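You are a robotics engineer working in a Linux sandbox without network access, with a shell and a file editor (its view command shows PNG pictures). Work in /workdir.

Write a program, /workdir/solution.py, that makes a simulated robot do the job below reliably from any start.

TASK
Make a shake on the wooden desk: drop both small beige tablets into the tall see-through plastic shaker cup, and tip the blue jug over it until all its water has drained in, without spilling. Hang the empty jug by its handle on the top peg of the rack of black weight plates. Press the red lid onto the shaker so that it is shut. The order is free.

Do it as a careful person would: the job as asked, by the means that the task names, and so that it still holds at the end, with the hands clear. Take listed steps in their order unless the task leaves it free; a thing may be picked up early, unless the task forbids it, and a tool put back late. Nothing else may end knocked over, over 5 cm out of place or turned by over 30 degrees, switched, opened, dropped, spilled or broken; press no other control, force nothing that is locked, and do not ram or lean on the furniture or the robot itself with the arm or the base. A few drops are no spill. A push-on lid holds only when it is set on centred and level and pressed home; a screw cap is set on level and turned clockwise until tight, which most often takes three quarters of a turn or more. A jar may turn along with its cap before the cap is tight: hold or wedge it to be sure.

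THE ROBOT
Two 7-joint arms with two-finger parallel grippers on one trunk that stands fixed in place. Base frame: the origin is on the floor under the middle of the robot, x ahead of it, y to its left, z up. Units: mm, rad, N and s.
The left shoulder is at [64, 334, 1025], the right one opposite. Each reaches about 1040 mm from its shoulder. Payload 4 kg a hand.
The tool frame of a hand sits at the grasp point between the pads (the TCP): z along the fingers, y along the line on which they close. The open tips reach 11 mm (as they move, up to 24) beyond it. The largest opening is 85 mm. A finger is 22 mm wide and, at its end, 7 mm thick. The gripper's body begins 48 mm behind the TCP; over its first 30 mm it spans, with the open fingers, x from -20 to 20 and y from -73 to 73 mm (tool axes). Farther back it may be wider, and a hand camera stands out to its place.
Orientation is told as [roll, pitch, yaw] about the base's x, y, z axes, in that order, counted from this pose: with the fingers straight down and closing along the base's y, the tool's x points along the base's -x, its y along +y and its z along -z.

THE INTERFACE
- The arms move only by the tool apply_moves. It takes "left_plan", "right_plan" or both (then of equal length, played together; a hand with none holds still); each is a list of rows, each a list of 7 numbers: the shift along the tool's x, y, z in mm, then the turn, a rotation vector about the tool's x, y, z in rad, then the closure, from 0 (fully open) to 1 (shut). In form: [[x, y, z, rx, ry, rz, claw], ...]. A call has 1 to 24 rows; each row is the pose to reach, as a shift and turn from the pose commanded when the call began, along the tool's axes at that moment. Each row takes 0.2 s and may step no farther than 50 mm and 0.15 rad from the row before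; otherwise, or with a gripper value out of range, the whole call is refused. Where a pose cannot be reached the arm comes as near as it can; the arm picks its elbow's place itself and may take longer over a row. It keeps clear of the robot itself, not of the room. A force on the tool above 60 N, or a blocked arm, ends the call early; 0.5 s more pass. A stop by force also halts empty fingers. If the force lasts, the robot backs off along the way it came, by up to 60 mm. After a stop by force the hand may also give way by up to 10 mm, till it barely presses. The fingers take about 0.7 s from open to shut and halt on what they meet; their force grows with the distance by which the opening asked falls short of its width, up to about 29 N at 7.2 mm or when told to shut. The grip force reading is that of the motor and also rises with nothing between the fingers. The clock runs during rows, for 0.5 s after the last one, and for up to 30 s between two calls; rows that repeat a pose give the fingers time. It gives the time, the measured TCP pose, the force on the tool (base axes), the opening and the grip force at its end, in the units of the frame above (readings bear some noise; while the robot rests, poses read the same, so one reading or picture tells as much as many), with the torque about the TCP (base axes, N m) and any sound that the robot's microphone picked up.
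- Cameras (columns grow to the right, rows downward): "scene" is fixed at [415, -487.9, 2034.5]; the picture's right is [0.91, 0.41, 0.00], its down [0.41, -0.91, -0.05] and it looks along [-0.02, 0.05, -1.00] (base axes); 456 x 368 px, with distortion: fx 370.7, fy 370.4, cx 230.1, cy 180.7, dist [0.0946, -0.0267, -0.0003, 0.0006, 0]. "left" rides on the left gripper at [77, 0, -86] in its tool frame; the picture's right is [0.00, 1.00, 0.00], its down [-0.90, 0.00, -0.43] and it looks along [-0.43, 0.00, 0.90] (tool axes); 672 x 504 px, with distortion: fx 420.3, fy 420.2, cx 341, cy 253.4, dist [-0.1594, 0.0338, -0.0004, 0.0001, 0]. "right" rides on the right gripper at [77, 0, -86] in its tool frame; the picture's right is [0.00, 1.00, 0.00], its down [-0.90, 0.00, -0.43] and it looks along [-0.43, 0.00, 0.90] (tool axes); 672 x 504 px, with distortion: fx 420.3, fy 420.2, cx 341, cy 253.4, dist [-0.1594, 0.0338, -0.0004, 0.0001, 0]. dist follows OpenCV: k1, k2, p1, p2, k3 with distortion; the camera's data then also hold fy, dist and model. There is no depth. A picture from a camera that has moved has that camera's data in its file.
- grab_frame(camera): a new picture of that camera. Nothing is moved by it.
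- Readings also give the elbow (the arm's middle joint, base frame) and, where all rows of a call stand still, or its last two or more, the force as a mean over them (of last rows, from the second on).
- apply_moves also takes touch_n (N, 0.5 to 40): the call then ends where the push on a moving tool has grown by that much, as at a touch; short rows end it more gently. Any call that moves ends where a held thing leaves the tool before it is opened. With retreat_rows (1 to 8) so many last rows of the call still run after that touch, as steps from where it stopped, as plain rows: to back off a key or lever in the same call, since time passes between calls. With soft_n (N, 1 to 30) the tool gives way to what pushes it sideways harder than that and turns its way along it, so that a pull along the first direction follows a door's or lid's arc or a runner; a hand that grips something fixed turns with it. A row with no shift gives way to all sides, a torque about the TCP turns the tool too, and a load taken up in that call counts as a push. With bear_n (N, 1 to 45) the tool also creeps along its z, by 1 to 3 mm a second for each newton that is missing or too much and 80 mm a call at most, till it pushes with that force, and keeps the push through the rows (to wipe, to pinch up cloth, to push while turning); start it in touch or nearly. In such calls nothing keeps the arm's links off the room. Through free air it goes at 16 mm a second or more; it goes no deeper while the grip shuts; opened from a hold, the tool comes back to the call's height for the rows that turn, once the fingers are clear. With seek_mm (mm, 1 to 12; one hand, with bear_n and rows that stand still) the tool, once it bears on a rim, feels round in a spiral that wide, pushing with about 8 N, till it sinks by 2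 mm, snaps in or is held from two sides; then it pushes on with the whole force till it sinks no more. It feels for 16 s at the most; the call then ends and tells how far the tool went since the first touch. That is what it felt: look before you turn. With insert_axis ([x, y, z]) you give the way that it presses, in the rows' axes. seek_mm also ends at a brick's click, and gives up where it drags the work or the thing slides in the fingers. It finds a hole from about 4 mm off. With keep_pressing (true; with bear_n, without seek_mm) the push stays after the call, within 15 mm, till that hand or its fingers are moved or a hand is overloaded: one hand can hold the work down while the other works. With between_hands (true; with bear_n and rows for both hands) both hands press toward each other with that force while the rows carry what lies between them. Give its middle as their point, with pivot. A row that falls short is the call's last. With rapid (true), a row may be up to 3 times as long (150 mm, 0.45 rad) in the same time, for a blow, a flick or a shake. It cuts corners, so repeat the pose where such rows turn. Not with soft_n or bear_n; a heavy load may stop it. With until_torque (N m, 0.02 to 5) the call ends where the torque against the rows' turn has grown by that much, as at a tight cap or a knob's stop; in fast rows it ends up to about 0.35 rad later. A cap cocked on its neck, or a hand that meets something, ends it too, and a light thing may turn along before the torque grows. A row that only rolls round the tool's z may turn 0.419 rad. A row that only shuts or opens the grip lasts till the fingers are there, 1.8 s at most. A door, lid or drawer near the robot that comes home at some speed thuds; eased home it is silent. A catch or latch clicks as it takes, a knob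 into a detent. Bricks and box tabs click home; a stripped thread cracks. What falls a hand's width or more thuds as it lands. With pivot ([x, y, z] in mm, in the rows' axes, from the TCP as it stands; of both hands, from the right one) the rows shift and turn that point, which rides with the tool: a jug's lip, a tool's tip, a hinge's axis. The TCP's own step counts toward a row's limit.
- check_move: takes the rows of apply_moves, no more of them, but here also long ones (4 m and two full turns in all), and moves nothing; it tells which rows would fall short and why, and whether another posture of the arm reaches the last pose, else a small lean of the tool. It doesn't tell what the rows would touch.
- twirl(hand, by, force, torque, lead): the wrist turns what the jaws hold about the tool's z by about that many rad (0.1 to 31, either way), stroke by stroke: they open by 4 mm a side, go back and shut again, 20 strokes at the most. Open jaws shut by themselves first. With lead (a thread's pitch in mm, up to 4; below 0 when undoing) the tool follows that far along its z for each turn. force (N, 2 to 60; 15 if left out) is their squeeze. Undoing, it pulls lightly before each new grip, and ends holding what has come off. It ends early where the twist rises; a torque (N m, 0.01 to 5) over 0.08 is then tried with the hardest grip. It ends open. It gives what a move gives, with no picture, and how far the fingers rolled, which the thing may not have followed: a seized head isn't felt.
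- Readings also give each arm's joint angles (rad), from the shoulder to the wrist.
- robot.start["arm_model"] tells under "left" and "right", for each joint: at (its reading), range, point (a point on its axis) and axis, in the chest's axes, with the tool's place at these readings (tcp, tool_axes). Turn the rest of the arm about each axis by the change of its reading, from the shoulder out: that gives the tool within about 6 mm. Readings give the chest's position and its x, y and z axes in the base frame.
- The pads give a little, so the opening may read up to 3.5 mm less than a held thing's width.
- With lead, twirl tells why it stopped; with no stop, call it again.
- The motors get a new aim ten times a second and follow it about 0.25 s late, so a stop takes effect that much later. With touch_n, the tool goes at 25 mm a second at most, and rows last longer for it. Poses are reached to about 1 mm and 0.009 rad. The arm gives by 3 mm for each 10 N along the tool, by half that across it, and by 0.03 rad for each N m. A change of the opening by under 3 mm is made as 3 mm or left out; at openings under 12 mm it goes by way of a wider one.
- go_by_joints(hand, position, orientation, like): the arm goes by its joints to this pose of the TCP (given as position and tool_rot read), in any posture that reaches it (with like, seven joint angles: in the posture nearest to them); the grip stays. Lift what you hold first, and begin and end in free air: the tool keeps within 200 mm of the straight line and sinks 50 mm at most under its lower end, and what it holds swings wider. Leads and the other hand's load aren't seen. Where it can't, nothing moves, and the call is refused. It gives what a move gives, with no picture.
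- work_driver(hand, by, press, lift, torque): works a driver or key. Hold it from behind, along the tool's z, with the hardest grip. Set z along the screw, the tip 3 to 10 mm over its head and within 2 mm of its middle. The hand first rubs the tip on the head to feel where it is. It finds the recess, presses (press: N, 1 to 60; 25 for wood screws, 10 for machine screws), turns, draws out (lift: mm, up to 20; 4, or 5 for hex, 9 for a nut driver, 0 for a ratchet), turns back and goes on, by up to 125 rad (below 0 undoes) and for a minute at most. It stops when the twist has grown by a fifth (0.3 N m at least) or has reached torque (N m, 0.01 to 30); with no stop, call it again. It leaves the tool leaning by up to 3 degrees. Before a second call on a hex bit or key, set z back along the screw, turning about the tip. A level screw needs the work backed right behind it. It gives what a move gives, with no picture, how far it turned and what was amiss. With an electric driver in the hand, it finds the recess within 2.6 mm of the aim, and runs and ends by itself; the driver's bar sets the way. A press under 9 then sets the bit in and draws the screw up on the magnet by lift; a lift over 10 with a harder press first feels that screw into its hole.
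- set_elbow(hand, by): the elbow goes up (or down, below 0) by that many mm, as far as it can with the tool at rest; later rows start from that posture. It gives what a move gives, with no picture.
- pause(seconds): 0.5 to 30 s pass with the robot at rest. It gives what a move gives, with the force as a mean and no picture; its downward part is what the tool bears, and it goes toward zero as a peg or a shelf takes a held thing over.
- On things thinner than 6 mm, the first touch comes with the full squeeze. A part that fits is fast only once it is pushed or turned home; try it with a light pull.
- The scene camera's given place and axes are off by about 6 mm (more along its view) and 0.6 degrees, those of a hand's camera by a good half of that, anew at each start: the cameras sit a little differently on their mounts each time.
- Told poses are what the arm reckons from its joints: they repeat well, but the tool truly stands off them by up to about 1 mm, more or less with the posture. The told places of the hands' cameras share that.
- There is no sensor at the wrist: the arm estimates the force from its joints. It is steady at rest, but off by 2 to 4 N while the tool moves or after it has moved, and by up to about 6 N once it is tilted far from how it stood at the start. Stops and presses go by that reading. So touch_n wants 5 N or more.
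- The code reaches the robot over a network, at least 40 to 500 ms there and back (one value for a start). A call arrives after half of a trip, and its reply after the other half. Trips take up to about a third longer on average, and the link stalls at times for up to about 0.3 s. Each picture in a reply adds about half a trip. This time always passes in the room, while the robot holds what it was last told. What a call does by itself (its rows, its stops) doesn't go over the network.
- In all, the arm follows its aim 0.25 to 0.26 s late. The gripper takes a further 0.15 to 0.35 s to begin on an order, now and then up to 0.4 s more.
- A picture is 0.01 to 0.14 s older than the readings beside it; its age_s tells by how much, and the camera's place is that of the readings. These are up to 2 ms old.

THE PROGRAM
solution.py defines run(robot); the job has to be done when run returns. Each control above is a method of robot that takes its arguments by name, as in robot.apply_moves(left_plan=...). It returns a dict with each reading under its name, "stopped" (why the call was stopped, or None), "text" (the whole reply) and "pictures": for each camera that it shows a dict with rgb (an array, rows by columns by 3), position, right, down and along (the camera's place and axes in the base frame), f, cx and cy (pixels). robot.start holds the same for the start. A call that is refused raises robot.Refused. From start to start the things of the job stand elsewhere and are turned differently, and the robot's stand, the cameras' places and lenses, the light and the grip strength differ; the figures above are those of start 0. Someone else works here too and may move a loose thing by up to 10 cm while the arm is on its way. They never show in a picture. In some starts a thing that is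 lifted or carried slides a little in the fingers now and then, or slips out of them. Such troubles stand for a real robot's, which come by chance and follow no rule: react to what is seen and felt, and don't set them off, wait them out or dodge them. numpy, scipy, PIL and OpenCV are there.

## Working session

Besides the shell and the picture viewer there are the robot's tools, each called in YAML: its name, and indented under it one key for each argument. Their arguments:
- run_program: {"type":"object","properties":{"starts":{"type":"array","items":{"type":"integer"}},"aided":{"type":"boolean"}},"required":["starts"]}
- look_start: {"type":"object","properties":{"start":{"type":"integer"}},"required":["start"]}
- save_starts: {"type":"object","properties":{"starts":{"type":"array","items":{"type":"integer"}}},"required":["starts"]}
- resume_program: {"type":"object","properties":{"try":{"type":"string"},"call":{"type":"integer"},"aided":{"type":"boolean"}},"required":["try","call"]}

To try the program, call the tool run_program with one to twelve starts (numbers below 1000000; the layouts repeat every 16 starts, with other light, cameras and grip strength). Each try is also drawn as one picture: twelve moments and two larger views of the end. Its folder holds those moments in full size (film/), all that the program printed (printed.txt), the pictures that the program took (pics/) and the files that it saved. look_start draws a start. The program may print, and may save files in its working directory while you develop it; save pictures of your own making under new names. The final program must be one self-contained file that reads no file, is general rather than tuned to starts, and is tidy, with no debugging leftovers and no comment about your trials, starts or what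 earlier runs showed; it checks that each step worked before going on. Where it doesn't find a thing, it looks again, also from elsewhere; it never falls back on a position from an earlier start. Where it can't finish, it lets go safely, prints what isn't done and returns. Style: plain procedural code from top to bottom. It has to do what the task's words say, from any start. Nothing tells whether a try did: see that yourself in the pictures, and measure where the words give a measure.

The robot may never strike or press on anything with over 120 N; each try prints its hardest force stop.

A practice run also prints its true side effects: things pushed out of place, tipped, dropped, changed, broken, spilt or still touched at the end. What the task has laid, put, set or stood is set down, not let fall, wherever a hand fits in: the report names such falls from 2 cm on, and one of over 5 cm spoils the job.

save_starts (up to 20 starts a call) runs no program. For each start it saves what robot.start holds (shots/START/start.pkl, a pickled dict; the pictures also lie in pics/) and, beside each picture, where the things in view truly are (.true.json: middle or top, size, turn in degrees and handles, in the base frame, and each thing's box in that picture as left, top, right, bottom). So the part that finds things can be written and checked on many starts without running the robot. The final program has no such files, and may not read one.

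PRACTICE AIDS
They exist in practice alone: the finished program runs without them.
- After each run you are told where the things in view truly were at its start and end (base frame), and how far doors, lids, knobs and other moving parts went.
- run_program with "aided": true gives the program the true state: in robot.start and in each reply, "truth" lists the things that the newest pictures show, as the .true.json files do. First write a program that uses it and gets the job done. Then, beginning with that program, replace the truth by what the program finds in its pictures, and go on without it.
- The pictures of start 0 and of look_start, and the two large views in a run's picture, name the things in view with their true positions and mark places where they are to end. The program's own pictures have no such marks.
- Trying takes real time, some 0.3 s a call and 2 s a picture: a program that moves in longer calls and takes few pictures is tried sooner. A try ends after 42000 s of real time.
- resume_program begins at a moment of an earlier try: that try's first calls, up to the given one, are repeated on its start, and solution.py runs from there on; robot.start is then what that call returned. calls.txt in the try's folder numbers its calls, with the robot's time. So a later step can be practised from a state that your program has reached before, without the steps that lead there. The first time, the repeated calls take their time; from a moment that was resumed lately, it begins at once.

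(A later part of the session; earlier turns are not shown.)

```bash
cd /workdir && cat dev/src/*.py dev/hooks.py > solution.py && python3 -c "import ast;ast.parse(open('solution.py').read())" && cat dev/hooks.py
```

```text
# ======== development hooks (not part of the program)
import pickle,time,re,traceback
np.set_printoptions(precision=1,suppress=True,linewidth=220)
SNAP={}
_print=print
def print(*a):
    with open('log.txt','a') as f: _print(*a,file=f)
    if str(a[0]).startswith(('END','Traceback','not done','pour:','hang:','lid:','tablet')): _print(*a)
class Abort(BaseException): pass
class Spy:
    def __init__(s,r): s.r=r; s.n=0; s.start=r.start; s.Refused=r.Refused; s.last=[]; s.t=0; s.see(r.start)
    def see(s,g):
        if g.get('truth'): s.last=g['truth']
    def __getattr__(s,k):
        def f(**a):
            s.n+=1
            if s.t>800: raise Abort()
            try: g=getattr(s.r,k)(**a)
            except s.Refused as e:
                print(f'#{s.n} {k} REFUSED {e}'); raise
            s.see(g); s.t=g.get('time_s',s.t)
            h=a.get('hand') or ('left' if 'left_plan' in a else 'right' if 'right_plan' in a else None)
            heard=' '.join(l.strip() for l in g['text'].split('\n') if 'heard' in l)
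            if k=='apply_moves' or g.get('stopped') or heard:
                h=h or 'right'; q=np.array(g[h+'_joint angles'])
                print(f"#{s.n} {s.t:.1f} {k[:5]} {h[0]} rows{len(a.get(h+'_plan',[]))} {'touch' if 'touch_n' in a else 'bear' if 'bear_n' in a else ''} desk{carried(inverse(WORLD['desk']),[g[h+'_position']])[0]} op{g[h+'_opening']}/{g[h+'_grip_force']} F{np.array(g[h+'_force'])} slack{joint_slack(h,q):.2f}",(g.get('stopped') or '')[:110],heard)
            return g
        return f
SPY=[None]
def truth_poses():
    W={'tablet':[]}
    for t in SPY[0].last:
        if 'centre' not in t: continue
        if t['name']=='shaker cup': W['cup']=t
        if t['name']=='milk jug': W['jug']=t
        if t['name']=='shaker lid': W['lid']=t
        if t['name']=='whey tablet': W['tablet'].append(t)
    return W
def hook(n,after=None,before=None):
    f=globals()[n]
    def g(*a,**k):
        b=before(*a,**k) if before else None
        r=f(*a,**k)
        if after: after(r,b,*a,**k)
        return r
    globals()[n]=g
def _look(v,b,robot,cam):
    SNAP[SPY[0].n]=dict(cam=cam,world=dict(WORLD),held=dict(STATE['held']),standing=set(STATE['standing']),done=set(STATE['done']),pose=v['pose'],tool=v.get('tool'),covers=v['covers'],offset=dict(STATE['offset']),opening=opening_now(cam),truth=truth_poses(),aim=dict(STATE['aim']),closure=dict(STATE['closure']),mount=STATE['mount'])
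    pickle.dump(SNAP,open('snap.pkl','wb'))
    T=truth_poses(); n=STATE['held'].get(cam,[0])[0]; j=T.get(n) if n in('jug','lid') else None
    print(f'#{SPY[0].n} look {cam}','%.2f'%STATE['offset'][cam][0],spot(STATE['offset'][cam][1]),(n,j['centre'],j['yaw'],j['tilt']) if j else '')
def _refresh(r,old,v):
    T=truth_poses(); o=[]
    for n in sorted(r):
        p=WORLD[n]; e=''
        if n in('cup','lid') and n in T: e=spot(p)[:2]-T[n]['centre'][:2]
        if n=='jug' and n in T: e=np.append(carried(p,[(18.5,0,0)])[0,:2]-T[n]['centre'][:2],wrap(heading(p)-T[n]['yaw']*DEG)/DEG)
        if n in TABLETS and T['tablet']: e=min((spot(p)[:2]-t['centre'][:2] for t in T['tablet']),key=np.linalg.norm)
        m=apart(p,old[n]) if n in old else -1
        o.append(f"{n} {spot(inverse(WORLD['desk'])@p)[:2]} {'err'+str(e) if len(e) else ''} {'MOVED' if m>14 else 'moved'}{m:.1f}")
    print('    seen:',' | '.join(o),'  scores',SC); SC.clear()
SC=[]
def _sure(r,b,found,least): SC.append(round(float(max([s for s,_ in found],default=0)),2))
def _grip(g,old,v):
    d=inverse(g)@old; print('    grip change',spot(d),rotvec_of(d)/DEG,'tilt %.1f'%tilt_of(v['hand']),FS,'water %d'%water_seen(v) if STATE['held'][v['hand']][0]=='jug' else ''); FS.clear()
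FS=[]; INP=[0]
def _fit(r,b,view,kind,guess,*a,**k):
    if 'pivot' in k: FS.append(round(float(r[1]),2))
    elif traceback.extract_stack()[-3].name in('in_place','thread','hang','close_shaker','survey','find_rack_closely'): print('      fit',kind,'%.2f'%r[1],spot(inverse(guess)@r[0]),rotvec_of(inverse(guess)@r[0])/DEG)
def desc(g):
    z=-g[:3,2]; return '%d/%d'%(round(np.arctan2(g[0,1],-g[1,1])/DEG+180)%360,round(np.arccos(min(z[2],1))/DEG))
hook('look',_look); hook('refresh',_refresh,lambda v:dict(WORLD)); hook('measure_grip',_grip,lambda v:STATE['held'][v['hand']][1]); hook('fit',_fit); hook('surest',_sure)
hook('begin',None,lambda robot,p:print('  begin',p['hand'],desc(p['grip']),'cost %.1f'%p['cost']))
hook('bring',lambda p,b,*a:print('  brought',a[-1],'cost %.1f'%p['cost'],p['index']))
for _n in ('survey','drop_tablet','pour','hang','close_shaker','recover','set_down','tip','take','withdraw','thread','press_lid'):
    hook(_n,None,lambda *a,_n=_n:print('=====' if _n in('survey','drop_tablet','pour','hang','close_shaker','recover') else '  --',_n,[x for x in a if isinstance(x,str)],'t=%.0f'%SPY[0].t))
_run=run
def run(robot):
    SPY[0]=Spy(robot); SNAP.clear(); t=time.process_time()
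    try: _run(SPY[0])
    except BaseException: print(traceback.format_exc())
    print('END',sorted(STATE['done']),'t=%.0f'%SPY[0].t,'calls',SPY[0].n,'pics',len(SNAP),'cpu %.0f'%(time.process_time()-t))
```

run_program:
  starts: [112,113,116,117,118,119,121,122,123,124]

```text
start 112: the program ran to its end; ended at 286 s after 150 calls; force stops 0; side effects: none; picture: runs/028_start112/film.png
truly, at the start (base frame, mm): whey tablet middle [417.0, -690.0, 788.0], turned 100.0 degrees; shaker top [317.0, -692.0, 788.0], turned 148.0 degrees; whey tablet middle [685.0, -702.0, 788.0], turned 35.0 degrees; milk jug middle [516.0, -723.0, 830.0], turned 141.0 degrees; shaker cup middle [317.0, -692.0, 855.0], turned 148.0 degrees; plate tree top peg top [635.0, -120.0, 1132.0], turned -90.0 degrees; weight plate middle [677.0, -120.0, 1117.0], turned -90.0 degrees; weight plate middle [703.0, -120.0, 1117.0], turned -90.0 degrees; weight plate middle [668.0, -120.0, 897.0], turned -90.0 degrees
truly, at the end (base frame, mm): milk jug middle [603.0, -120.0, 1081.0], turned 89.0 degrees; shaker cup middle [318.0, -693.0, 855.0], turned 147.0 degrees; plate tree top peg top [635.0, -120.0, 1132.0], turned -90.0 degrees; shaker lid middle [318.0, -693.0, 947.0], turned -15.0 degrees
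truly, parts that move: spray booth lamp switch slides from 0 (shut) to 16 (open) mm: 0 at the start, 0 to 0 on the way, 0 at the end; spray booth fan switch slides from 0 (shut) to 16 (open) mm: 0 at the start, 0 to 0 on the way, 0 at the end; coin counter zero button slides from 0 (shut) to 2 (open) mm: -0 at the start, -0 to -0 on the way, -0 at the end
END ['hang', 'lid', 'pour', 'tablet 1', 'tablet 2'] t=286 calls 150 pics 52 cpu 23

start 113: the program ran to its end; ended at 432 s after 204 calls; force stops 0; side effects: none; picture: runs/028_start113/film.png
truly, at the start (base frame, mm): whey tablet middle [438.0, -699.0, 788.0], turned -12.0 degrees; shaker top [335.0, -644.0, 788.0], turned 0.0 degrees; whey tablet middle [757.0, -698.0, 788.0], turned 74.0 degrees; milk jug middle [534.0, -697.0, 830.0], turned -71.0 degrees; shaker cup middle [335.0, -644.0, 855.0], turned 0.0 degrees; plate tree top peg top [635.0, -70.0, 1132.0], turned -90.0 degrees; weight plate middle [677.0, -70.0, 1117.0], turned -90.0 degrees; weight plate middle [703.0, -70.0, 1117.0], turned -90.0 degrees; weight plate middle [668.0, -70.0, 897.0], turned -90.0 degrees; weight plate middle [700.0, -70.0, 897.0], turned -90.0 degrees
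truly, at the end (base frame, mm): milk jug middle [603.0, -70.0, 1081.0], turned 90.0 degrees; shaker cup middle [335.0, -643.0, 855.0], turned 0.0 degrees; plate tree top peg top [635.0, -70.0, 1132.0], turned -90.0 degrees; shaker lid middle [335.0, -643.0, 947.0], turned 0.0 degrees; pound coin middle [139.0, -646.0, 785.0], turned 70.0 degrees; fifty pence coin middle [174.0, -660.0, 785.0], turned 0.0 degrees; coin dish middle [150.0, -670.0, 787.0], turned 0.0 degrees
truly, parts that move: spray booth lamp switch slides from 0 (shut) to 16 (open) mm: 0 at the start, 0 to 0 on the way, 0 at the end; spray booth fan switch slides from 0 (shut) to 16 (open) mm: 0 at the start, 0 to 0 on the way, 0 at the end; coin counter zero button slides from 0 (shut) to 2 (open) mm: -0 at the start, -0 to -0 on the way, -0 at the end
pour: the jug has slid in the fingers
END ['hang', 'lid', 'pour', 'tablet 1', 'tablet 2'] t=431 calls 204 pics 70 cpu 32

start 116: the program ran to its end; ended at 531 s after 236 calls; force stops 0; side effects: none; picture: runs/028_start116/film.png
truly, at the start (base frame, mm): whey tablet middle [710.0, -284.0, 788.0], turned 179.0 degrees; shaker top [600.0, -314.0, 788.0], turned 30.0 degrees; whey tablet middle [975.0, 21.0, 788.0], turned 166.0 degrees; milk jug middle [782.0, -189.0, 830.0], turned -112.0 degrees; shaker cup middle [600.0, -314.0, 855.0], turned 30.0 degrees; plate tree top peg top [428.0, 329.0, 1132.0], turned -45.0 degrees; weight plate middle [457.0, 359.0, 1117.0], turned -45.0 degrees; weight plate middle [476.0, 377.0, 1117.0], turned -45.0 degrees; weight plate middle [451.0, 352.0, 897.0], turned -45.0 degrees; weight plate middle [474.0, 375.0, 897.0], turned -45.0 degrees
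truly, at the end (base frame, mm): whey tablet middle [597.0, -306.0, 819.0], turned -155.0 degrees; shaker top [600.0, -310.0, 788.0], turned 31.0 degrees; milk jug middle [404.0, 305.0, 1081.0], turned 124.0 degrees; shaker cup middle [600.0, -310.0, 855.0], turned 31.0 degrees; plate tree top peg top [428.0, 329.0, 1132.0], turned -45.0 degrees; weight plate middle [457.0, 359.0, 1117.0], turned -45.0 degrees; weight plate middle [476.0, 377.0, 1117.0], turned -45.0 degrees; primer can button middle [255.0, -679.0, 933.0], slid to -0.0 (shut 0.0, open 4.0); weight plate middle [451.0, 352.0, 897.0], turned -45.0 degrees; weight plate middle [474.0, 375.0, 897.0], turned -45.0 degrees; brush glass middle [368.0, -552.0, 822.0], turned 45.0 degrees; primer can middle [255.0, -679.0, 851.0], turned 45.0 degrees; pound coin middle [485.0, -429.0, 785.0], turned 115.0 degrees; shaker lid middle [600.0, -310.0, 947.0], turned 40.0 degrees; paint pot lid middle [375.0, -686.0, 819.0], turned -135.0 degrees
truly, parts that move: primer can button slides from 0 (shut) to 4 (open) mm: -0 at the start, -0 to -0 on the way, -0 at the end; spray booth lamp switch slides from 0 (shut) to 16 (open) mm: 0 at the start, 0 to 0 on the way, 0 at the end; spray booth fan switch slides from 0 (shut) to 16 (open) mm: 0 at the start, 0 to 0 on the way, 0 at the end; coin counter zero button slides from 0 (shut) to 2 (open) mm: -0 at the start, -0 to -0 on the way, -0 at the end
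pour: the jug has slid in the fingers
END ['hang', 'lid', 'pour', 'tablet 1', 'tablet 2'] t=531 calls 236 pics 75 cpu 43

start 117: the program ran to its end; ended at 359 s after 166 calls; force stops 0; side effects: none; picture: runs/028_start117/film.png
truly, at the start (base frame, mm): whey tablet middle [846.0, -142.0, 788.0], turned 21.0 degrees; shaker top [754.0, -236.0, 788.0], turned -154.0 degrees; whey tablet middle [918.0, -98.0, 788.0], turned 126.0 degrees; milk jug middle [788.0, -97.0, 830.0], turned -138.0 degrees; shaker cup middle [754.0, -236.0, 855.0], turned -154.0 degrees; plate tree top peg top [463.0, 364.0, 1132.0], turned -45.0 degrees; weight plate middle [493.0, 394.0, 1117.0], turned -45.0 degrees; weight plate middle [511.0, 412.0, 1117.0], turned -45.0 degrees
truly, at the end (base frame, mm): whey tablet middle [761.0, -248.0, 812.0], turned -17.0 degrees; whey tablet middle [757.0, -240.0, 796.0], turned 133.0 degrees; milk jug middle [440.0, 340.0, 1081.0], turned 135.0 degrees; shaker cup middle [757.0, -236.0, 855.0], turned -153.0 degrees; plate tree top peg top [463.0, 364.0, 1132.0], turned -45.0 degrees; weight plate middle [493.0, 394.0, 1117.0], turned -45.0 degrees; weight plate middle [511.0, 412.0, 1117.0], turned -45.0 degrees; weight plate middle [487.0, 387.0, 897.0], turned -45.0 degrees; primer can middle [290.0, -644.0, 851.0], turned 45.0 degrees; weight plate middle [509.0, 410.0, 897.0], turned -45.0 degrees; brush glass middle [403.0, -516.0, 822.0], turned 45.0 degrees
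truly, parts that move: spray booth lamp switch slides from 0 (shut) to 16 (open) mm: 0 at the start, 0 to 0 on the way, 0 at the end; spray booth fan switch slides from 0 (shut) to 16 (open) mm: 0 at the start, 0 to 0 on the way, 0 at the end; coin counter zero button slides from 0 (shut) to 2 (open) mm: -0 at the start, -0 to -0 on the way, -0 at the end
END ['hang', 'lid', 'pour', 'tablet 1', 'tablet 2'] t=358 calls 166 pics 52 cpu 22

start 118: the program ran to its end; ended at 414 s after 180 calls; force stops 0; side effects: none; picture: runs/028_start118/film.png
truly, at the start (base frame, mm): whey tablet middle [733.0, -296.0, 788.0], turned 81.0 degrees; shaker top [677.0, -233.0, 788.0], turned -61.0 degrees; whey tablet middle [984.0, -67.0, 788.0], turned -167.0 degrees; milk jug middle [836.0, -143.0, 830.0], turned 47.0 degrees; shaker cup middle [677.0, -233.0, 855.0], turned -61.0 degrees; plate tree top peg top [499.0, 399.0, 1132.0], turned -45.0 degrees; primer can button middle [325.0, -608.0, 933.0], slid to -0.0 (shut 0.0, open 4.0); primer can middle [325.0, -608.0, 851.0], turned 45.0 degrees; paint pot lid middle [375.0, -686.0, 819.0], turned -135.0 degrees; paint pot lid middle [339.0, -721.0, 819.0], turned -135.0 degrees; weight plate middle [528.0, 429.0, 1117.0], turned -45.0 degrees; paint pot lid middle [410.0, -651.0, 819.0], turned -135.0 degrees; sanding block middle [226.0, -693.0, 795.0], turned 45.0 degrees; paint pot lid middle [445.0, -615.0, 819.0], turned -135.0 degrees; paint pot middle [375.0, -686.0, 796.0], turned -135.0 degrees; paint pot middle [339.0, -721.0, 796.0], turned -135.0 degrees
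truly, at the end (base frame, mm): whey tablet middle [687.0, -246.0, 803.0], turned 39.0 degrees; whey tablet middle [669.0, -230.0, 796.0], turned 159.0 degrees; milk jug middle [474.0, 375.0, 1081.0], turned 125.0 degrees; shaker cup middle [679.0, -235.0, 855.0], turned -61.0 degrees; plate tree top peg top [499.0, 399.0, 1132.0], turned -45.0 degrees; weight plate middle [528.0, 429.0, 1117.0], turned -45.0 degrees; weight plate middle [547.0, 447.0, 1117.0], turned -45.0 degrees; primer can middle [325.0, -608.0, 851.0], turned 45.0 degrees; weight plate middle [522.0, 423.0, 897.0], turned -45.0 degrees; brush glass middle [438.0, -481.0, 822.0], turned 45.0 degrees; weight plate middle [545.0, 445.0, 897.0], turned -45.0 degrees; sanding block middle [226.0, -693.0, 795.0], turned 45.0 degrees; paint pot lid middle [445.0, -615.0, 819.0], turned -135.0 degrees; paint pot lid middle [410.0, -651.0, 819.0], turned -135.0 degrees; paint pot lid middle [375.0, -686.0, 819.0], turned -135.0 degrees
truly, parts that move: primer can button slides from 0 (shut) to 4 (open) mm: -0 at the start, -0 to -0 on the way, -0 at the end; spray booth lamp switch slides from 0 (shut) to 16 (open) mm: 0 at the start, 0 to 0 on the way, 0 at the end; spray booth fan switch slides from 0 (shut) to 16 (open) mm: 0 at the start, 0 to 0 on the way, 0 at the end; coin counter zero button slides from 0 (shut) to 2 (open) mm: -0 at the start, -0 to -0 on the way, -0 at the end
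END ['hang', 'lid', 'pour', 'tablet 1', 'tablet 2'] t=413 calls 180 pics 62 cpu 25

start 119: the program ran to its end; ended at 801 s after 343 calls; force stops 0; side effects: whey tablet on the floor; milk jug is still touched; picture: runs/028_start119/film.png
truly, at the start (base frame, mm): whey tablet middle [749.0, -173.0, 788.0], turned 15.0 degrees; shaker top [680.0, -225.0, 788.0], turned -141.0 degrees; whey tablet middle [953.0, 154.0, 788.0], turned -21.0 degrees; milk jug middle [829.0, -80.0, 830.0], turned -108.0 degrees; shaker cup middle [680.0, -225.0, 855.0], turned -141.0 degrees; plate tree top peg top [463.0, 435.0, 1132.0], turned -45.0 degrees; weight plate middle [493.0, 464.0, 1117.0], turned -45.0 degrees; weight plate middle [511.0, 483.0, 1117.0], turned -45.0 degrees
truly, at the end (base frame, mm): whey tablet middle [680.0, -228.0, 796.0], turned 18.0 degrees; shaker top [680.0, -225.0, 788.0], turned -141.0 degrees; milk jug middle [708.0, -187.0, 1002.0], turned -155.0 degrees; shaker cup middle [680.0, -225.0, 855.0], turned -141.0 degrees; plate tree top peg top [463.0, 435.0, 1132.0], turned -45.0 degrees; weight plate middle [493.0, 464.0, 1117.0], turned -45.0 degrees; shaker lid middle [728.0, -347.0, 796.0], turned 45.0 degrees; weight plate middle [511.0, 483.0, 1117.0], turned -45.0 degrees; fifty pence coin middle [554.0, -308.0, 785.0], turned 45.0 degrees; two pence coin middle [569.0, -340.0, 785.0], turned -105.0 degrees; coin dish middle [544.0, -332.0, 787.0], turned 45.0 degrees; pound coin middle [520.0, -323.0, 785.0], turned 115.0 degrees; ten pence coin middle [536.0, -357.0, 785.0], turned -175.0 degrees; weight plate middle [487.0, 458.0, 897.0], turned -45.0 degrees; spray booth lamp switch middle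 [1010.0, -65.0, 818.0], slid to 0.0 (shut 0.0, open 16.0); coin counter lid middle [749.0, -538.0, 905.0], turned -143.0 degrees
truly, parts that move: spray booth lamp switch slides from 0 (shut) to 16 (open) mm: 0 at the start, 0 to 0 on the way, 0 at the end; spray booth fan switch slides from 0 (shut) to 16 (open) mm: 0 at the start, 0 to 0 on the way, 0 at the end; coin counter zero button slides from 0 (shut) to 2 (open) mm: -0 at the start, -0 to -0 on the way, -0 at the end
tablet 1: it slipped out of the fingers
tablet 1: the tablet 1 could not be gripped
tablet 1: it slipped out of the fingers
tablet 1: cannot find: tablet 1
tablet 1: cannot find: tablet 1
tablet 1: cannot find: tablet 1
tablet 1: cannot find: tablet 1
tablet 1: cannot find: tablet 1
tablet 1: cannot find: tablet 1
tablet 1: cannot find: tablet 1
Traceback (most recent call last):
  File "solution.py", line 1954, in run
    try: _run(SPY[0])
         ~~~~^^^^^^^^
  File "solution.py", line 1866, in run
    make_shake(robot)
    ~~~~~~~~~~^^^^^^^
  File "solution.py", line 1851, in make_shake
    attempt(robot, "pour", pour)
    ~~~~~~~^^^^^^^^^^^^^^^^^^^^^
  File "solution.py", line 1837, in attempt
    if step(robot, *arguments):
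       ~~~~^^^^^^^^^^^^^^^^^^^
  File "solution.py", line 1917, in g
    r=f(*a,**k)
  File "solution.py", line 1675, in pour
    put_down(robot, hand, stands, rated_stands(stands, lambda stands: hang_plans(stands, 100)))
    ~~~~~~~~^^^^^^^^^^^^^^^^^^^^^^^^^^^^^^^^^^^^^^^^^^^^^^^^^^^^^^^^^^^^^^^^^^^^^^^^^^^^^^^^^^^
  File "solution.py", line 1535, in put_down
    plan = bring(robot, hand, *standing_way(name, grip, places), costs, f"set the {name} down")
  File "solution.py", line 1917, in g
    r=f(*a,**k)
  File "solution.py", line 668, in bring
    move(robot, hand, plan["way"][:3], *(GENTLY if full else ()))
    ~~~~^^^^^^^^^^^^^^^^^^^^^^^^^^^^^^^^^^^^^^^^^^^^^^^^^^^^^^^^^
  File "solution.py", line 549, in move
    if glide(robot, hand, keys, step, swing, **options):
       ~~~~~^^^^^^^^^^^^^^^^^^^^^^^^^^^^^^^^^^^^^^^^^^^
  File "solution.py", line 541, in glide
    if not send(robot, hand, fine[rows], **options):
           ~~~~^^^^^^^^^^^^^^^^^^^^^^^^^^^^^^^^^^^^
  File "solution.py", line 523, in send
    return note(robot.apply_moves(**{hand + "_plan": rows}, **options), hand, poses[-1])
                ~~~~~~~~~~~~~~~~~^^^^^^^^^^^^^^^^^^^^^^^^^^^^^^^^^^^^^
  File "solution.py", line 1891, in f
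    if s.t>800: raise Abort()
                ^^^^^^^^^^^^^
<run_path>.Abort

END ['pour', 'tablet 2'] t=801 calls 344 pics 118 cpu 82

start 121: the program ran to its end; ended at 319 s after 162 calls; force stops 0; side effects: none; picture: runs/028_start121/film.png
truly, at the start (base frame, mm): whey tablet middle [393.0, -661.0, 788.0], turned 68.0 degrees; shaker top [377.0, -745.0, 788.0], turned 157.0 degrees; whey tablet middle [687.0, -755.0, 788.0], turned -146.0 degrees; milk jug middle [498.0, -751.0, 830.0], turned 110.0 degrees; shaker cup middle [377.0, -745.0, 855.0], turned 157.0 degrees; plate tree top peg top [635.0, -120.0, 1132.0], turned -90.0 degrees; weight plate middle [677.0, -120.0, 1117.0], turned -90.0 degrees; weight plate middle [703.0, -120.0, 1117.0], turned -90.0 degrees; weight plate middle [668.0, -120.0, 897.0], turned -90.0 degrees
truly, at the end (base frame, mm): shaker top [376.0, -744.0, 788.0], turned 157.0 degrees; milk jug middle [600.0, -120.0, 1081.0], turned 90.0 degrees; shaker cup middle [376.0, -744.0, 855.0], turned 157.0 degrees; plate tree top peg top [635.0, -120.0, 1132.0], turned -90.0 degrees; shaker lid middle [376.0, -744.0, 947.0], turned -15.0 degrees
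truly, parts that move: spray booth lamp switch slides from 0 (shut) to 16 (open) mm: 0 at the start, 0 to 0 on the way, 0 at the end; spray booth fan switch slides from 0 (shut) to 16 (open) mm: 0 at the start, 0 to 0 on the way, 0 at the end; coin counter zero button slides from 0 (shut) to 2 (open) mm: -0 at the start, -0 to -0 on the way, -0 at the end; card shredder power switch slides from 0 (shut) to 16 (open) mm: 0 at the start, 0 to 0 on the way, 0 at the end
END ['hang', 'lid', 'pour', 'tablet 1', 'tablet 2'] t=319 calls 162 pics 56 cpu 23

start 122: the program ran to its end; ended at 56 s after 25 calls; force stops 0; side effects: whey tablet is still touched; picture: runs/028_start122/film.png
truly, at the start (base frame, mm): whey tablet middle [430.0, -651.0, 788.0], turned 13.0 degrees; shaker top [332.0, -660.0, 788.0], turned 115.0 degrees; whey tablet middle [748.0, -651.0, 788.0], turned -144.0 degrees; milk jug middle [566.0, -699.0, 830.0], turned -8.0 degrees; shaker cup middle [332.0, -660.0, 855.0], turned 115.0 degrees; plate tree top peg top [635.0, -70.0, 1132.0], turned -90.0 degrees; weight plate middle [677.0, -70.0, 1117.0], turned -90.0 degrees; weight plate middle [703.0, -70.0, 1117.0], turned -90.0 degrees; weight plate middle [668.0, -70.0, 897.0], turned -90.0 degrees; weight plate middle [700.0, -70.0, 897.0], turned -90.0 degrees
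truly, at the end (base frame, mm): whey tablet middle [430.0, -651.0, 788.0], turned 13.0 degrees; shaker top [332.0, -660.0, 788.0], turned 115.0 degrees; whey tablet middle [410.0, -583.0, 929.0], turned 143.0 degrees; milk jug middle [566.0, -699.0, 830.0], turned -8.0 degrees; shaker cup middle [332.0, -660.0, 855.0], turned 115.0 degrees; plate tree top peg top [635.0, -70.0, 1132.0], turned -90.0 degrees; fifty pence coin middle [174.0, -660.0, 785.0], turned 0.0 degrees; shaker lid middle [270.0, -810.0, 796.0], turned 0.0 degrees; two pence coin middle [162.0, -693.0, 785.0], turned -150.0 degrees; coin dish middle [150.0, -670.0, 787.0], turned 0.0 degrees; pound coin middle [139.0, -646.0, 785.0], turned 70.0 degrees; ten pence coin middle [127.0, -682.0, 785.0], turned 140.0 degrees; coin counter zero button middle [160.0, -888.0, 794.0], slid to -0.0 (shut 0.0, open 2.0); expired card middle [77.0, -792.0, 780.0], turned 175.0 degrees; model castle wall middle [570.0, -980.0, 870.0], turned -180.0 degrees
truly, parts that move: spray booth lamp switch slides from 0 (shut) to 16 (open) mm: 0 at the start, 0 to 0 on the way, 0 at the end; spray booth fan switch slides from 0 (shut) to 16 (open) mm: 0 at the start, 0 to 0 on the way, 0 at the end; coin counter zero button slides from 0 (shut) to 2 (open) mm: -0 at the start, -0 to -0 on the way, -0 at the end
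Traceback (most recent call last):
  File "solution.py", line 1954, in run
    try: _run(SPY[0])
         ~~~~^^^^^^^^
  File "solution.py", line 1866, in run
    make_shake(robot)
    ~~~~~~~~~~^^^^^^^
  File "solution.py", line 1850, in make_shake
    attempt(robot, name, drop_tablet, name)
    ~~~~~~~^^^^^^^^^^^^^^^^^^^^^^^^^^^^^^^^
  File "solution.py", line 1837, in attempt
    if step(robot, *arguments):
       ~~~~^^^^^^^^^^^^^^^^^^^
  File "solution.py", line 1917, in g
    r=f(*a,**k)
  File "solution.py", line 1600, in drop_tablet
    back, above, over = over_cup(robot, hand, lambda: drop_way(plan["grip"]), "the shaker")["way"]
                        ~~~~~~~~^^^^^^^^^^^^^^^^^^^^^^^^^^^^^^^^^^^^^^^^^^^^^^^^^^^^^^^^^^^
  File "solution.py", line 1583, in over_cup
    if sight_cup(robot, hand) < 12:
       ~~~~~~~~~^^^^^^^^^^^^^
  File "solution.py", line 1573, in sight_cup
    withdraw(robot, hand, rise=0)
    ~~~~~~~~^^^^^^^^^^^^^^^^^^^^^
  File "solution.py", line 1916, in g
    b=before(*a,**k) if before else None
      ~~~~~~^^^^^^^^
TypeError: <lambda>() got an unexpected keyword argument 'rise'

END [] t=56 calls 25 pics 8 cpu 8

start 123: the program ran to its end; ended at 152 s after 79 calls; force stops 0; side effects: spilled 32 ml or g; something was spilt; picture: runs/028_start123/film.png
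truly, at the start (base frame, mm): whey tablet middle [683.0, -192.0, 788.0], turned -137.0 degrees; shaker top [650.0, -289.0, 788.0], turned -46.0 degrees; whey tablet middle [962.0, 38.0, 788.0], turned -110.0 degrees; milk jug middle [823.0, -133.0, 830.0], turned -15.0 degrees; shaker cup middle [650.0, -289.0, 855.0], turned -46.0 degrees; plate tree top peg top [499.0, 399.0, 1132.0], turned -45.0 degrees; weight plate middle [528.0, 429.0, 1117.0], turned -45.0 degrees; weight plate middle [547.0, 447.0, 1117.0], turned -45.0 degrees
truly, at the end (base frame, mm): whey tablet middle [650.0, -304.0, 812.0], turned -151.0 degrees; shaker top [650.0, -289.0, 788.0], turned -46.0 degrees; whey tablet middle [650.0, -288.0, 796.0], turned -161.0 degrees; milk jug middle [891.0, -146.0, 813.0], turned 44.0 degrees; shaker cup middle [650.0, -289.0, 855.0], turned -46.0 degrees; plate tree top peg top [499.0, 399.0, 1132.0], turned -45.0 degrees; primer can middle [325.0, -608.0, 851.0], turned 45.0 degrees; brush glass middle [438.0, -481.0, 822.0], turned 45.0 degrees; spray booth lamp switch middle [1045.0, -101.0, 818.0], slid to 0.0 (shut 0.0, open 16.0); sanding block middle [226.0, -693.0, 795.0], turned 45.0 degrees; shaker lid middle [764.0, -382.0, 796.0], turned 45.0 degrees
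truly, parts that move: primer can button slides from 0 (shut) to 4 (open) mm: -0 at the start, -0 to -0 on the way, -0 at the end; spray booth lamp switch slides from 0 (shut) to 16 (open) mm: 0 at the start, 0 to 0 on the way, 0 at the end; spray booth fan switch slides from 0 (shut) to 16 (open) mm: 0 at the start, 0 to 0 on the way, 0 at the end; coin counter zero button slides from 0 (shut) to 2 (open) mm: -0 at the start, -0 to -0 on the way, -0 at the end
pour: the left hand stopped short: out of reach
not done: pouring the water in
not done: hanging the jug up
not done: pressing the lid on
END ['tablet 1', 'tablet 2'] t=152 calls 79 pics 25 cpu 15

start 124: the program ran to its end; ended at 384 s after 204 calls; force stops 0; side effects: none; picture: runs/028_start124/film.png
truly, at the start (base frame, mm): whey tablet middle [736.0, -137.0, 788.0], turned 120.0 degrees; shaker top [693.0, -212.0, 788.0], turned 141.0 degrees; whey tablet middle [1005.0, 150.0, 788.0], turned 129.0 degrees; milk jug middle [860.0, -44.0, 830.0], turned 129.0 degrees; shaker cup middle [693.0, -212.0, 855.0], turned 141.0 degrees; plate tree top peg top [534.0, 435.0, 1132.0], turned -45.0 degrees; weight plate middle [564.0, 464.0, 1117.0], turned -45.0 degrees; weight plate middle [582.0, 483.0, 1117.0], turned -45.0 degrees
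truly, at the end (base frame, mm): shaker top [695.0, -212.0, 788.0], turned 141.0 degrees; milk jug middle [500.0, 401.0, 1081.0], turned -45.0 degrees; shaker cup middle [695.0, -212.0, 855.0], turned 141.0 degrees; plate tree top peg top [534.0, 435.0, 1132.0], turned -45.0 degrees; primer can button middle [361.0, -573.0, 933.0], slid to -0.0 (shut 0.0, open 4.0); weight plate middle [564.0, 464.0, 1117.0], turned -45.0 degrees; primer can middle [361.0, -573.0, 851.0], turned 45.0 degrees; weight plate middle [582.0, 483.0, 1117.0], turned -45.0 degrees; brush glass middle [474.0, -446.0, 822.0], turned 45.0 degrees; weight plate middle [557.0, 458.0, 897.0], turned -45.0 degrees; sanding block middle [261.0, -658.0, 795.0], turned 45.0 degrees; paint pot lid middle [445.0, -615.0, 819.0], turned -135.0 degrees; paint pot lid middle [410.0, -651.0, 819.0], turned -135.0 degrees; weight plate middle [580.0, 481.0, 897.0], turned -45.0 degrees; paint pot lid middle [481.0, -580.0, 819.0], turned -135.0 degrees; paint pot lid middle [375.0, -686.0, 819.0], turned -135.0 degrees
truly, parts that move: primer can button slides from 0 (shut) to 4 (open) mm: -0 at the start, -0 to -0 on the way, -0 at the end; spray booth lamp switch slides from 0 (shut) to 16 (open) mm: 0 at the start, 0 to 0 on the way, 0 at the end; spray booth fan switch slides from 0 (shut) to 16 (open) mm: 0 at the start, 0 to 0 on the way, 0 at the end; coin counter zero button slides from 0 (shut) to 2 (open) mm: -0 at the start, -0 to -0 on the way, -0 at the end; card shredder power switch slides from 0 (shut) to 16 (open) mm: 0 at the start, 0 to 0 on the way, 0 at the end
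END ['hang', 'lid', 'pour', 'tablet 1', 'tablet 2'] t=384 calls 204 pics 62 cpu 27
```

```bash
cd /workdir && sed -i 's/lambda \*a,_n=_n:print/lambda *a,_n=_n,**k:print/' dev/hooks.py && grep -n "" runs/028_start123/log.txt | sed -n '/===== pour/,$p' | cut -c1-260
```

```text
62:===== pour [] t=92
63:  -- take ['jug'] t=92
64:  begin left 195/60 cost 4.0
65:#51 103.9 apply l rows2  desk[-403.7  -16.5  114.4] op85.1/0.0 F[ 2.8 -1.  -0.8] slack0.89  
66:#52 look left 0.86 [ 0.1  0.2 -2.8] 
67:    seen: jug [-351.4  -67.6]  moved1.1   scores [0.68, 0.67, 0.0]
68:#53 106.1 apply l rows4  desk[-404.2  -15.4  114. ] op85.1/0.0 F[ 3.  -0.4 -1.8] slack0.89  
69:#54 109.0 apply l rows10 touch desk[-372.3  -46.    89. ] op85.1/0.1 F[ 1.4 -3.   0.2] slack0.89  
70:#55 look left 0.86 [ 0.1  0.2 -2.8] 
71:      fit jug 0.74 [-0.9 -0.7 -1. ] [0.  0.  0.1]
72:#56 111.7 apply l rows8 touch desk[-351.6  -67.    71.6] op85.1/0.0 F[ 0.7 -1.4 -1.3] slack0.88  
73:#57 look left 0.86 [ 0.1  0.2 -2.8] 
74:      fit jug 0.77 [-1.1 -0.6 -1.1] [ 0.   0.  -0.1]
75:#58 114.1 apply l rows2  desk[-351.7  -67.9   72. ] op66.4/24.9 F[ 0.5 -0.9 -1.3] slack0.88  
76:#59 116.1 apply l rows7  desk[-351.2  -67.9   91.9] op64.5/24.5 F[ 1.1 -0.1 -4.9] slack0.84  
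77:#60 look left 0.86 [ 0.1  0.2 -2.8] 
78:    grip change [-5.5 -0.4  0.3] [-1.9 -0.4  1.2] tilt 0.3 [0.22, 0.62, 0.7, 0.48] water 1
79:#61 118.0 apply l rows5  desk[-349.9  -70.5  111.5] op64.5/24.4 F[ 1.1 -1.5 -4.5] slack0.82  
80:#62 look left 0.86 [ 0.1  0.2 -2.8] 
81:    grip change [-0.   0.   0.1] [-0.3  0.7 -0.3] tilt 0.8 [0.76] water 1
82:#63 121.4 apply l rows13  desk[-376.1  -64.5  111.4] op64.5/24.5 F[ 1.6 -2.1 -3.4] slack0.86  
83:#64 look left 0.86 [ 0.1  0.2 -2.8] 
84:    grip change [0.1 0.  0.1] [-0.  -0.1  0.1] tilt 0.0 [0.74] water 1
85:#65 125.3 apply l rows13  desk[-400.5  -57.1  117.6] op58.7/23.5 F[ 2.7 -5.   5.5] slack0.75  
86:#66 127.5 apply l rows8  desk[-398.3  -59.8  117.1] op58.3/22.7 F[-3.5 -4.5 11.8] slack1.01  
87:pour: the left hand stopped short: out of reach
88:===== recover [] t=128
89:#67 look left 0.86 [ 0.1  0.2 -2.8] 
90:the jug does not sit in the fingers as it should
91:  -- withdraw ['left'] t=128
92:#68 131.2 apply l rows14  desk[-371.1   14.2  251.1] op58.1/21.4 F[ 0.5 -4.7 -1.7] slack0.89  
93:#69 look left 0.86 [ 0.1  0.2 -2.8] 
94:the jug does not sit in the fingers as it should
95:#70 135.8 apply l rows19  desk[-351.7  -68.   251.2] op58.1/22.1 F[ 1.3 -1.2 -4.1] slack0.77  
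96:  brought go back cost 2.0 2
97:#71 look left 0.86 [ 0.1  0.2 -2.8] 
98:the jug does not sit in the fingers as it should
99:  -- withdraw ['left'] t=136
100:#72 139.1 apply l rows12  desk[-379.1  -40.5  374.3] op58.1/22.1 F[ 0.7 -0.6 -5. ] slack0.66  
101:#73 look left 0.86 [ 0.1  0.2 -2.8] 
102:the jug does not sit in the fingers as it should
103:#74 143.3 apply l rows17  desk[-352.4  -68.6  191.4] op58.1/21.8 F[ 2.4 -1.4 -2.8] slack0.81  
104:  brought go back cost 1.5 1
105:#75 look left 0.86 [ 0.1  0.2 -2.8] 
106:the jug does not sit in the fingers as it should
107:  -- withdraw ['left'] t=143
108:#76 146.5 apply l rows12  desk[-379.7  -40.4  314.8] op58.1/21.5 F[ 1.6 -0.4 -5.6] slack0.83  
109:#77 look left 0.86 [ 0.1  0.2 -2.8] 
110:the jug does not sit in the fingers as it should
111:#78 149.4 apply l rows10  desk[-352.9  -68.4  256. ] op0.0/13.8 F[ 1.7 -1.3 -1. ] slack0.75 stopped in row 10 (left hand): the held thing left the tool; the commanded pose is now the measured one heard: thud
112:the left hand stopped short: stopped in row 10 (left hand): the held thing left the tool; the commanded pose is now the measured one
113:  -- withdraw ['left'] t=149
114:#79 152.4 apply l rows12  desk[-380.1  -41.3  378.8] op0.0/19.8 F[ 1.6 -2.  -2. ] slack0.63  
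115:not done: pouring the water in
116:not done: hanging the jug up
117:not done: pressing the lid on
118:END ['tablet 1', 'tablet 2'] t=152 calls 79 pics 25 cpu 15
```

```bash
cd /workdir && head -120 runs/028_start119/log.txt | cut -c1-240
```

```text
===== survey [] t=0
  begin left 0/180 cost 1.1
#4 look left 0.82 [ 1.2  2.  -9.8] 
      fit plates 0.80 [18.3 11.8  0. ] [0. 0. 0.]
  begin left 0/180 cost 0.4
#6 look left 0.82 [ 1.2  2.  -9.8] 
  begin left 0/180 cost 0.1
#8 look left 0.82 [ 1.2  2.  -9.8] 
      fit plates 0.85 [-0.  0.  0.] [0. 0. 0.]
    seen: jug [-281.7  -94.8]  moved-1.0 | lid [-557.1 -218. ]  moved-1.0 | tablet 1 [-47.4 -23.8]  moved-1.0 | tablet 2 [-418.9 -110.9]  moved-1.0   scores [0.56, 0.84, 0.78]
    seen: jug [-280.9  -95.5]  moved1.1 | lid [-556.9 -218.6]  moved0.6 | tablet 2 [-421.1 -113.6]  moved3.5   scores [0.91, 0.7, 0.8]
  begin left 0/180 cost 0.7
#10 look left 0.85 [ 1.2  2.  -9.9] 
    seen: cup [-507.   -99.9]  moved-1.0 | jug [-282.2  -95.4]  moved1.3 | lid [-557.6 -219.6]  moved1.2 | tablet 1 [-50.1 -23.9]  moved2.7   scores [1.06, 0.75, 0.73]
===== drop_tablet ['tablet 1'] t=32
  -- take ['tablet 1'] t=32
  begin left 130/40 cost 3.0
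#13 look left 0.85 [ 1.2  2.  -9.9] 
    seen: tablet 1 [-46.  -25.1]  moved4.2   scores [0.53, 0.0, 0.0]
#14 41.2 apply l rows4  desk[-86.2  22.7  91.1] op50.3/0.1 F[ 0.2 -0.5  0. ] slack0.92  
#15 44.4 apply l rows10 touch desk[-65.   -1.7  52.6] op50.3/0.1 F[ 1.  -0.8 -0.8] slack0.74  
#16 look left 0.85 [ 1.2  2.  -9.9] 
      fit tablet 0.46 [ 0.4  0.3 -0. ] [ 0.  0. -0.]
#17 47.6 apply l rows8 touch desk[-50.6 -18.6  25.2] op50.3/0.2 F[ 0.7  0.  -0.4] slack0.56  
#18 look left 0.85 [ 1.2  2.  -9.9] 
      fit tablet 0.35 [ 1.4  0.3 -0.4] [ 0.  0. -0.]
#19 50.8 apply l rows2  desk[-51.1 -19.   25.8] op25.5/27.3 F[0.3 0.2 0.3] slack0.56 stopped in row 2 (left hand): the held thing left the tool; the commanded pose is now the measured one 
#20 53.5 apply l rows9  desk[-86.3  22.7  90.5] op27.8/0.0 F[ 1.5 -0.1 -1.1] slack0.93  
tablet 1: it slipped out of the fingers
===== recover [] t=54
#21 55.3 apply l rows2  desk[-86.   22.7  91. ] op50.3/0.1 F[ 2.  -0.1 -1.1] slack0.93  
  -- withdraw ['left'] t=55
#22 59.2 apply l rows15  desk[-123.5   67.1  260.3] op50.3/0.1 F[ 1.4 -0.9 -0.6] slack0.99  
===== drop_tablet ['tablet 1'] t=59
  -- take ['tablet 1'] t=59
  begin left 0/180 cost 0.8
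#24 64.2 apply l rows2  desk[-438.8   44.6  352.4] op85.1/0.0 F[-0.7 -0.3 -1.6] slack1.04  
#25 look left 0.85 [ 1.2  2.  -9.9] 
    seen: cup [-507.   -99.9]  moved0.0 | jug [-280.7  -95.1]  moved1.6 | lid [-556.5 -217.9]  moved2.0 | tablet 2 [-421.2 -112.6]  moved0.9   scores [0.97, 0.79, 0.7]
  begin left 0/180 cost 0.1
#27 look left 0.85 [ 1.2  2.  -9.9] 
    seen: jug [-281.6  -94.9]  moved1.0 | lid [-557.2 -218.5]  moved0.9 | tablet 1 [-49.6 -25. ]  moved-1.0 | tablet 2 [-418.8 -110.8]  moved3.0   scores [0.55, 0.89, 0.78]
  begin left 120/40 cost 2.8
#29 look left 0.85 [ 1.2  2.  -9.9] 
    seen: tablet 1 [-48.5 -25. ]  moved1.1   scores [0.4, 0.0, 0.0]
#30 76.3 apply l rows4  desk[-79.4  28.7  91.1] op50.3/0.0 F[-0.1  0.8 -1. ] slack0.94  
#31 79.5 apply l rows10 touch desk[-64.    0.8  52.7] op50.3/0.0 F[0.7 0.2 0.1] slack0.76  
#32 look left 0.85 [ 1.2  2.  -9.9] 
      fit tablet 0.56 [ 1. -1. -0.] [0. 0. 0.]
#33 82.6 apply l rows8 touch desk[-52.  -18.6  26. ] op50.3/0.1 F[-0.2 -0.8 -0.3] slack0.58  
#34 look left 0.85 [ 1.2  2.  -9.9] 
      fit tablet 0.60 [ 1.3 -1.6 -0.1] [0. 0. 0.]
#35 84.8 apply l rows2  desk[-52.2 -18.6  26.4] op27.4/0.0 F[-0.5 -0.1 -0.1] slack0.58  
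#36 86.6 apply l rows2  desk[-52.2 -18.6  26.3] op50.3/0.0 F[-0.6 -0.5 -0.2] slack0.58  
#37 89.9 apply l rows12  desk[-79.9  28.6  91.7] op50.3/0.1 F[ 1.1  0.8 -0.6] slack0.94  
#38 look left 0.85 [ 1.2  2.  -9.9] 
    seen: tablet 1 [-49.8 -26. ]  moved1.6   scores [0.43, 0.0, 0.0]
  -- withdraw ['left'] t=90
#39 95.4 apply l rows15  desk[-108.7   78.9  259.7] op50.3/0.1 F[ 0.4  0.4 -0.1] slack1.01  
  begin left 120/45 cost 3.1
#41 99.9 apply l rows2  desk[-84.3  33.4  85. ] op85.1/0.0 F[ 0.  -0.4 -0.3] slack1.11  
#42 look left 0.85 [ 1.2  2.  -9.9] 
    seen: tablet 1 [-47.9 -29.2]  moved3.7   scores [0.47, 0.0, 0.0]
#43 103.3 apply l rows4  desk[-82.2  30.1  85.3] op50.3/0.0 F[-0.6  0.1 -0.5] slack1.09  
#44 106.5 apply l rows10 touch desk[-64.5  -0.9  49.1] op50.3/0.1 F[0.2 0.1 0.1] slack0.90  
#45 look left 0.85 [ 1.2  2.  -9.9] 
      fit tablet 0.52 [-1.1  1.7 -0.6] [0. 0. 0.]
#46 109.5 apply l rows8 touch desk[-52.4 -21.2  24.8] op50.3/0.0 F[ 0.6  0.1 -0.2] slack0.74  
#47 look left 0.85 [ 1.2  2.  -9.9] 
      fit tablet 0.56 [-1.2  1.4 -0.6] [0. 0. 0.]
#48 111.7 apply l rows2  desk[-52.2 -21.1  24.7] op27.4/0.1 F[ 0.4  0.1 -0.2] slack0.74  
#49 113.5 apply l rows2  desk[-52.2 -21.1  24.7] op50.3/0.1 F[ 0.6  0.2 -0.2] slack0.74  
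#50 116.8 apply l rows12  desk[-81.9  30.5  85.3] op50.3/0.1 F[-0.1 -0.1 -0.8] slack1.09  
#51 look left 0.85 [ 1.2  2.  -9.9] 
    seen: tablet 1 [-51. -26.]  moved4.4   scores [0.55, 0.0, 0.0]
  -- withdraw ['left'] t=117
#52 121.0 apply l rows12  desk[-114.4   85.4  199.1] op50.3/0.1 F[ 0.3 -0.6  0.3] slack1.21  
  begin left 120/40 cost 3.4
#54 125.7 apply l rows2  desk[-81.8  28.1  91.9] op85.1/0.1 F[-0.3 -0.3 -1.1] slack0.96  
#55 look left 0.85 [ 1.2  2.  -9.9] 
    seen: tablet 1 [-51.  -27.5]  moved1.5   scores [0.4, 0.0, 0.0]
#56 128.9 apply l rows4  desk[-81.9  26.6  91.5] op50.3/0.1 F[-0.3 -0.2 -0.6] slack0.95  
#57 132.1 apply l rows10 touch desk[-65.9  -1.3  52.5] op50.3/0.1 F[-0.9  0.4  1.2] slack0.77  
#58 look left 0.85 [ 1.2  2.  -9.9] 
      fit tablet 0.42 [ 0.3 -0.7 -0.1] [0. 0. 0.]
#59 135.2 apply l rows8 touch desk[-54.8 -20.2  25.8] op50.3/0.0 F[-0.6  0.2  0.1] slack0.60  
#60 look left 0.85 [ 1.2  2.  -9.9] 
      fit tablet 0.46 [ 0.4 -1.1  0.1] [0. 0. 0.]
#61 137.4 apply l rows2  desk[-55.  -20.2  26.4] op27.4/0.1 F[-0.5  0.1  0.1] slack0.60  
#62 139.2 apply l rows2  desk[-55.  -20.2  26.4] op50.3/0.1 F[-0.6  0.   0.3] slack0.60  
#63 142.4 apply l rows12  desk[-82.4  27.1  90.7] op50.3/0.0 F[ 0.7  0.3 -1. ] slack0.96  
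#64 look left 0.85 [ 1.2  2.  -9.9] 
    seen: tablet 1 [-52.2 -27.6]  moved1.3   scores [0.45, 0.0, 0.0]
  -- withdraw ['left'] t=142
#65 146.8 apply l rows12  desk[-111.    77.3  210.4] op50.3/0.0 F[-0.2  0.8 -0.1] slack1.12  
  begin left 120/40 cost 3.4
#67 150.9 apply l rows2  desk[-83.5  26.3  91.4] op85.1/0.0 F[-0.2 -0.6 -0.7] slack0.96  
#68 look left 0.85 [ 1.2  2.  -9.9] 
    seen: tablet 1 [-52.3 -28.6]  moved1.0   scores [0.41, 0.0, 0.0]
#69 154.3 apply l rows4  desk[-82.8  25.9  91.3] op50.3/0.0 F[ 0.7  0.1 -0.6] slack0.95  
#70 157.4 apply l rows10 touch desk[-67.6  -1.9  52.5] op50.3/0.1 F[-0.4  0.1  1. ] slack0.77  
#71 look left 0.85 [ 1.2  2.  -9.9] 
      fit tablet 0.46 [ 0.1 -0.7 -0.2] [0. 0. 0.]
#72 160.6 apply l rows8 touch desk[-55.3 -20.8  26. ] op50.3/0.0 F[ 0.3 -0.3 -1. ] slack0.60  
#73 look left 0.85 [ 1.2  2.  -9.9] 
      fit tablet 0.48 [ 0.3 -0.9 -0.2] [0. 0. 0.]
#74 162.8 apply l rows2  desk[-56.2 -21.4  26.1] op27.4/0.1 F[ 0.  -1.  -1.7] slack0.60  
#75 164.6 apply l rows2  desk[-56.2 -21.4  26.2] op50.3/0.1 F[-0.2 -1.  -1.5] slack0.60  
#76 167.9 apply l rows12  desk[-83.4  25.5  91.7] op50.3/0.1 F[ 0.2 -0.2  0.6] slack0.95  
#77 look left 0.85 [ 1.2  2.  -9.9] 
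    seen: tablet 1 [-53.7 -28.8]  moved1.4   scores [0.45, 0.0, 0.0]
  -- withdraw ['left'] t=168
#78 172.9 apply l rows15  desk[-112.8   75.8  260.6] op50.3/0.0 F[-0.1 -0.9 -0.3] slack1.02  
  begin left 120/40 cost 3.5
#80 176.9 apply l rows2  desk[-85.1  25.4  91.1] op85.1/0.2 F[-0.5 -0.2 -0.8] slack0.95  
#81 look left 0.85 [ 1.2  2.  -9.9] 
    seen: tablet 1 [-51.4 -31.1]  moved3.2   scores [0.42, 0.0, 0.0]
#82 180.3 apply l rows4  desk[-82.1  22.9  91.4] op50.3/0.0 F[ 1.3 -1.3 -0.3] slack0.93  
#83 183.5 apply l rows10 touch desk[-66.2  -4.7  52.8] op50.3/0.1 F[ 0.8 -1.  -0.3] slack0.74  
#84 look left 0.85 [ 1.2  2.  -9.9] 
```

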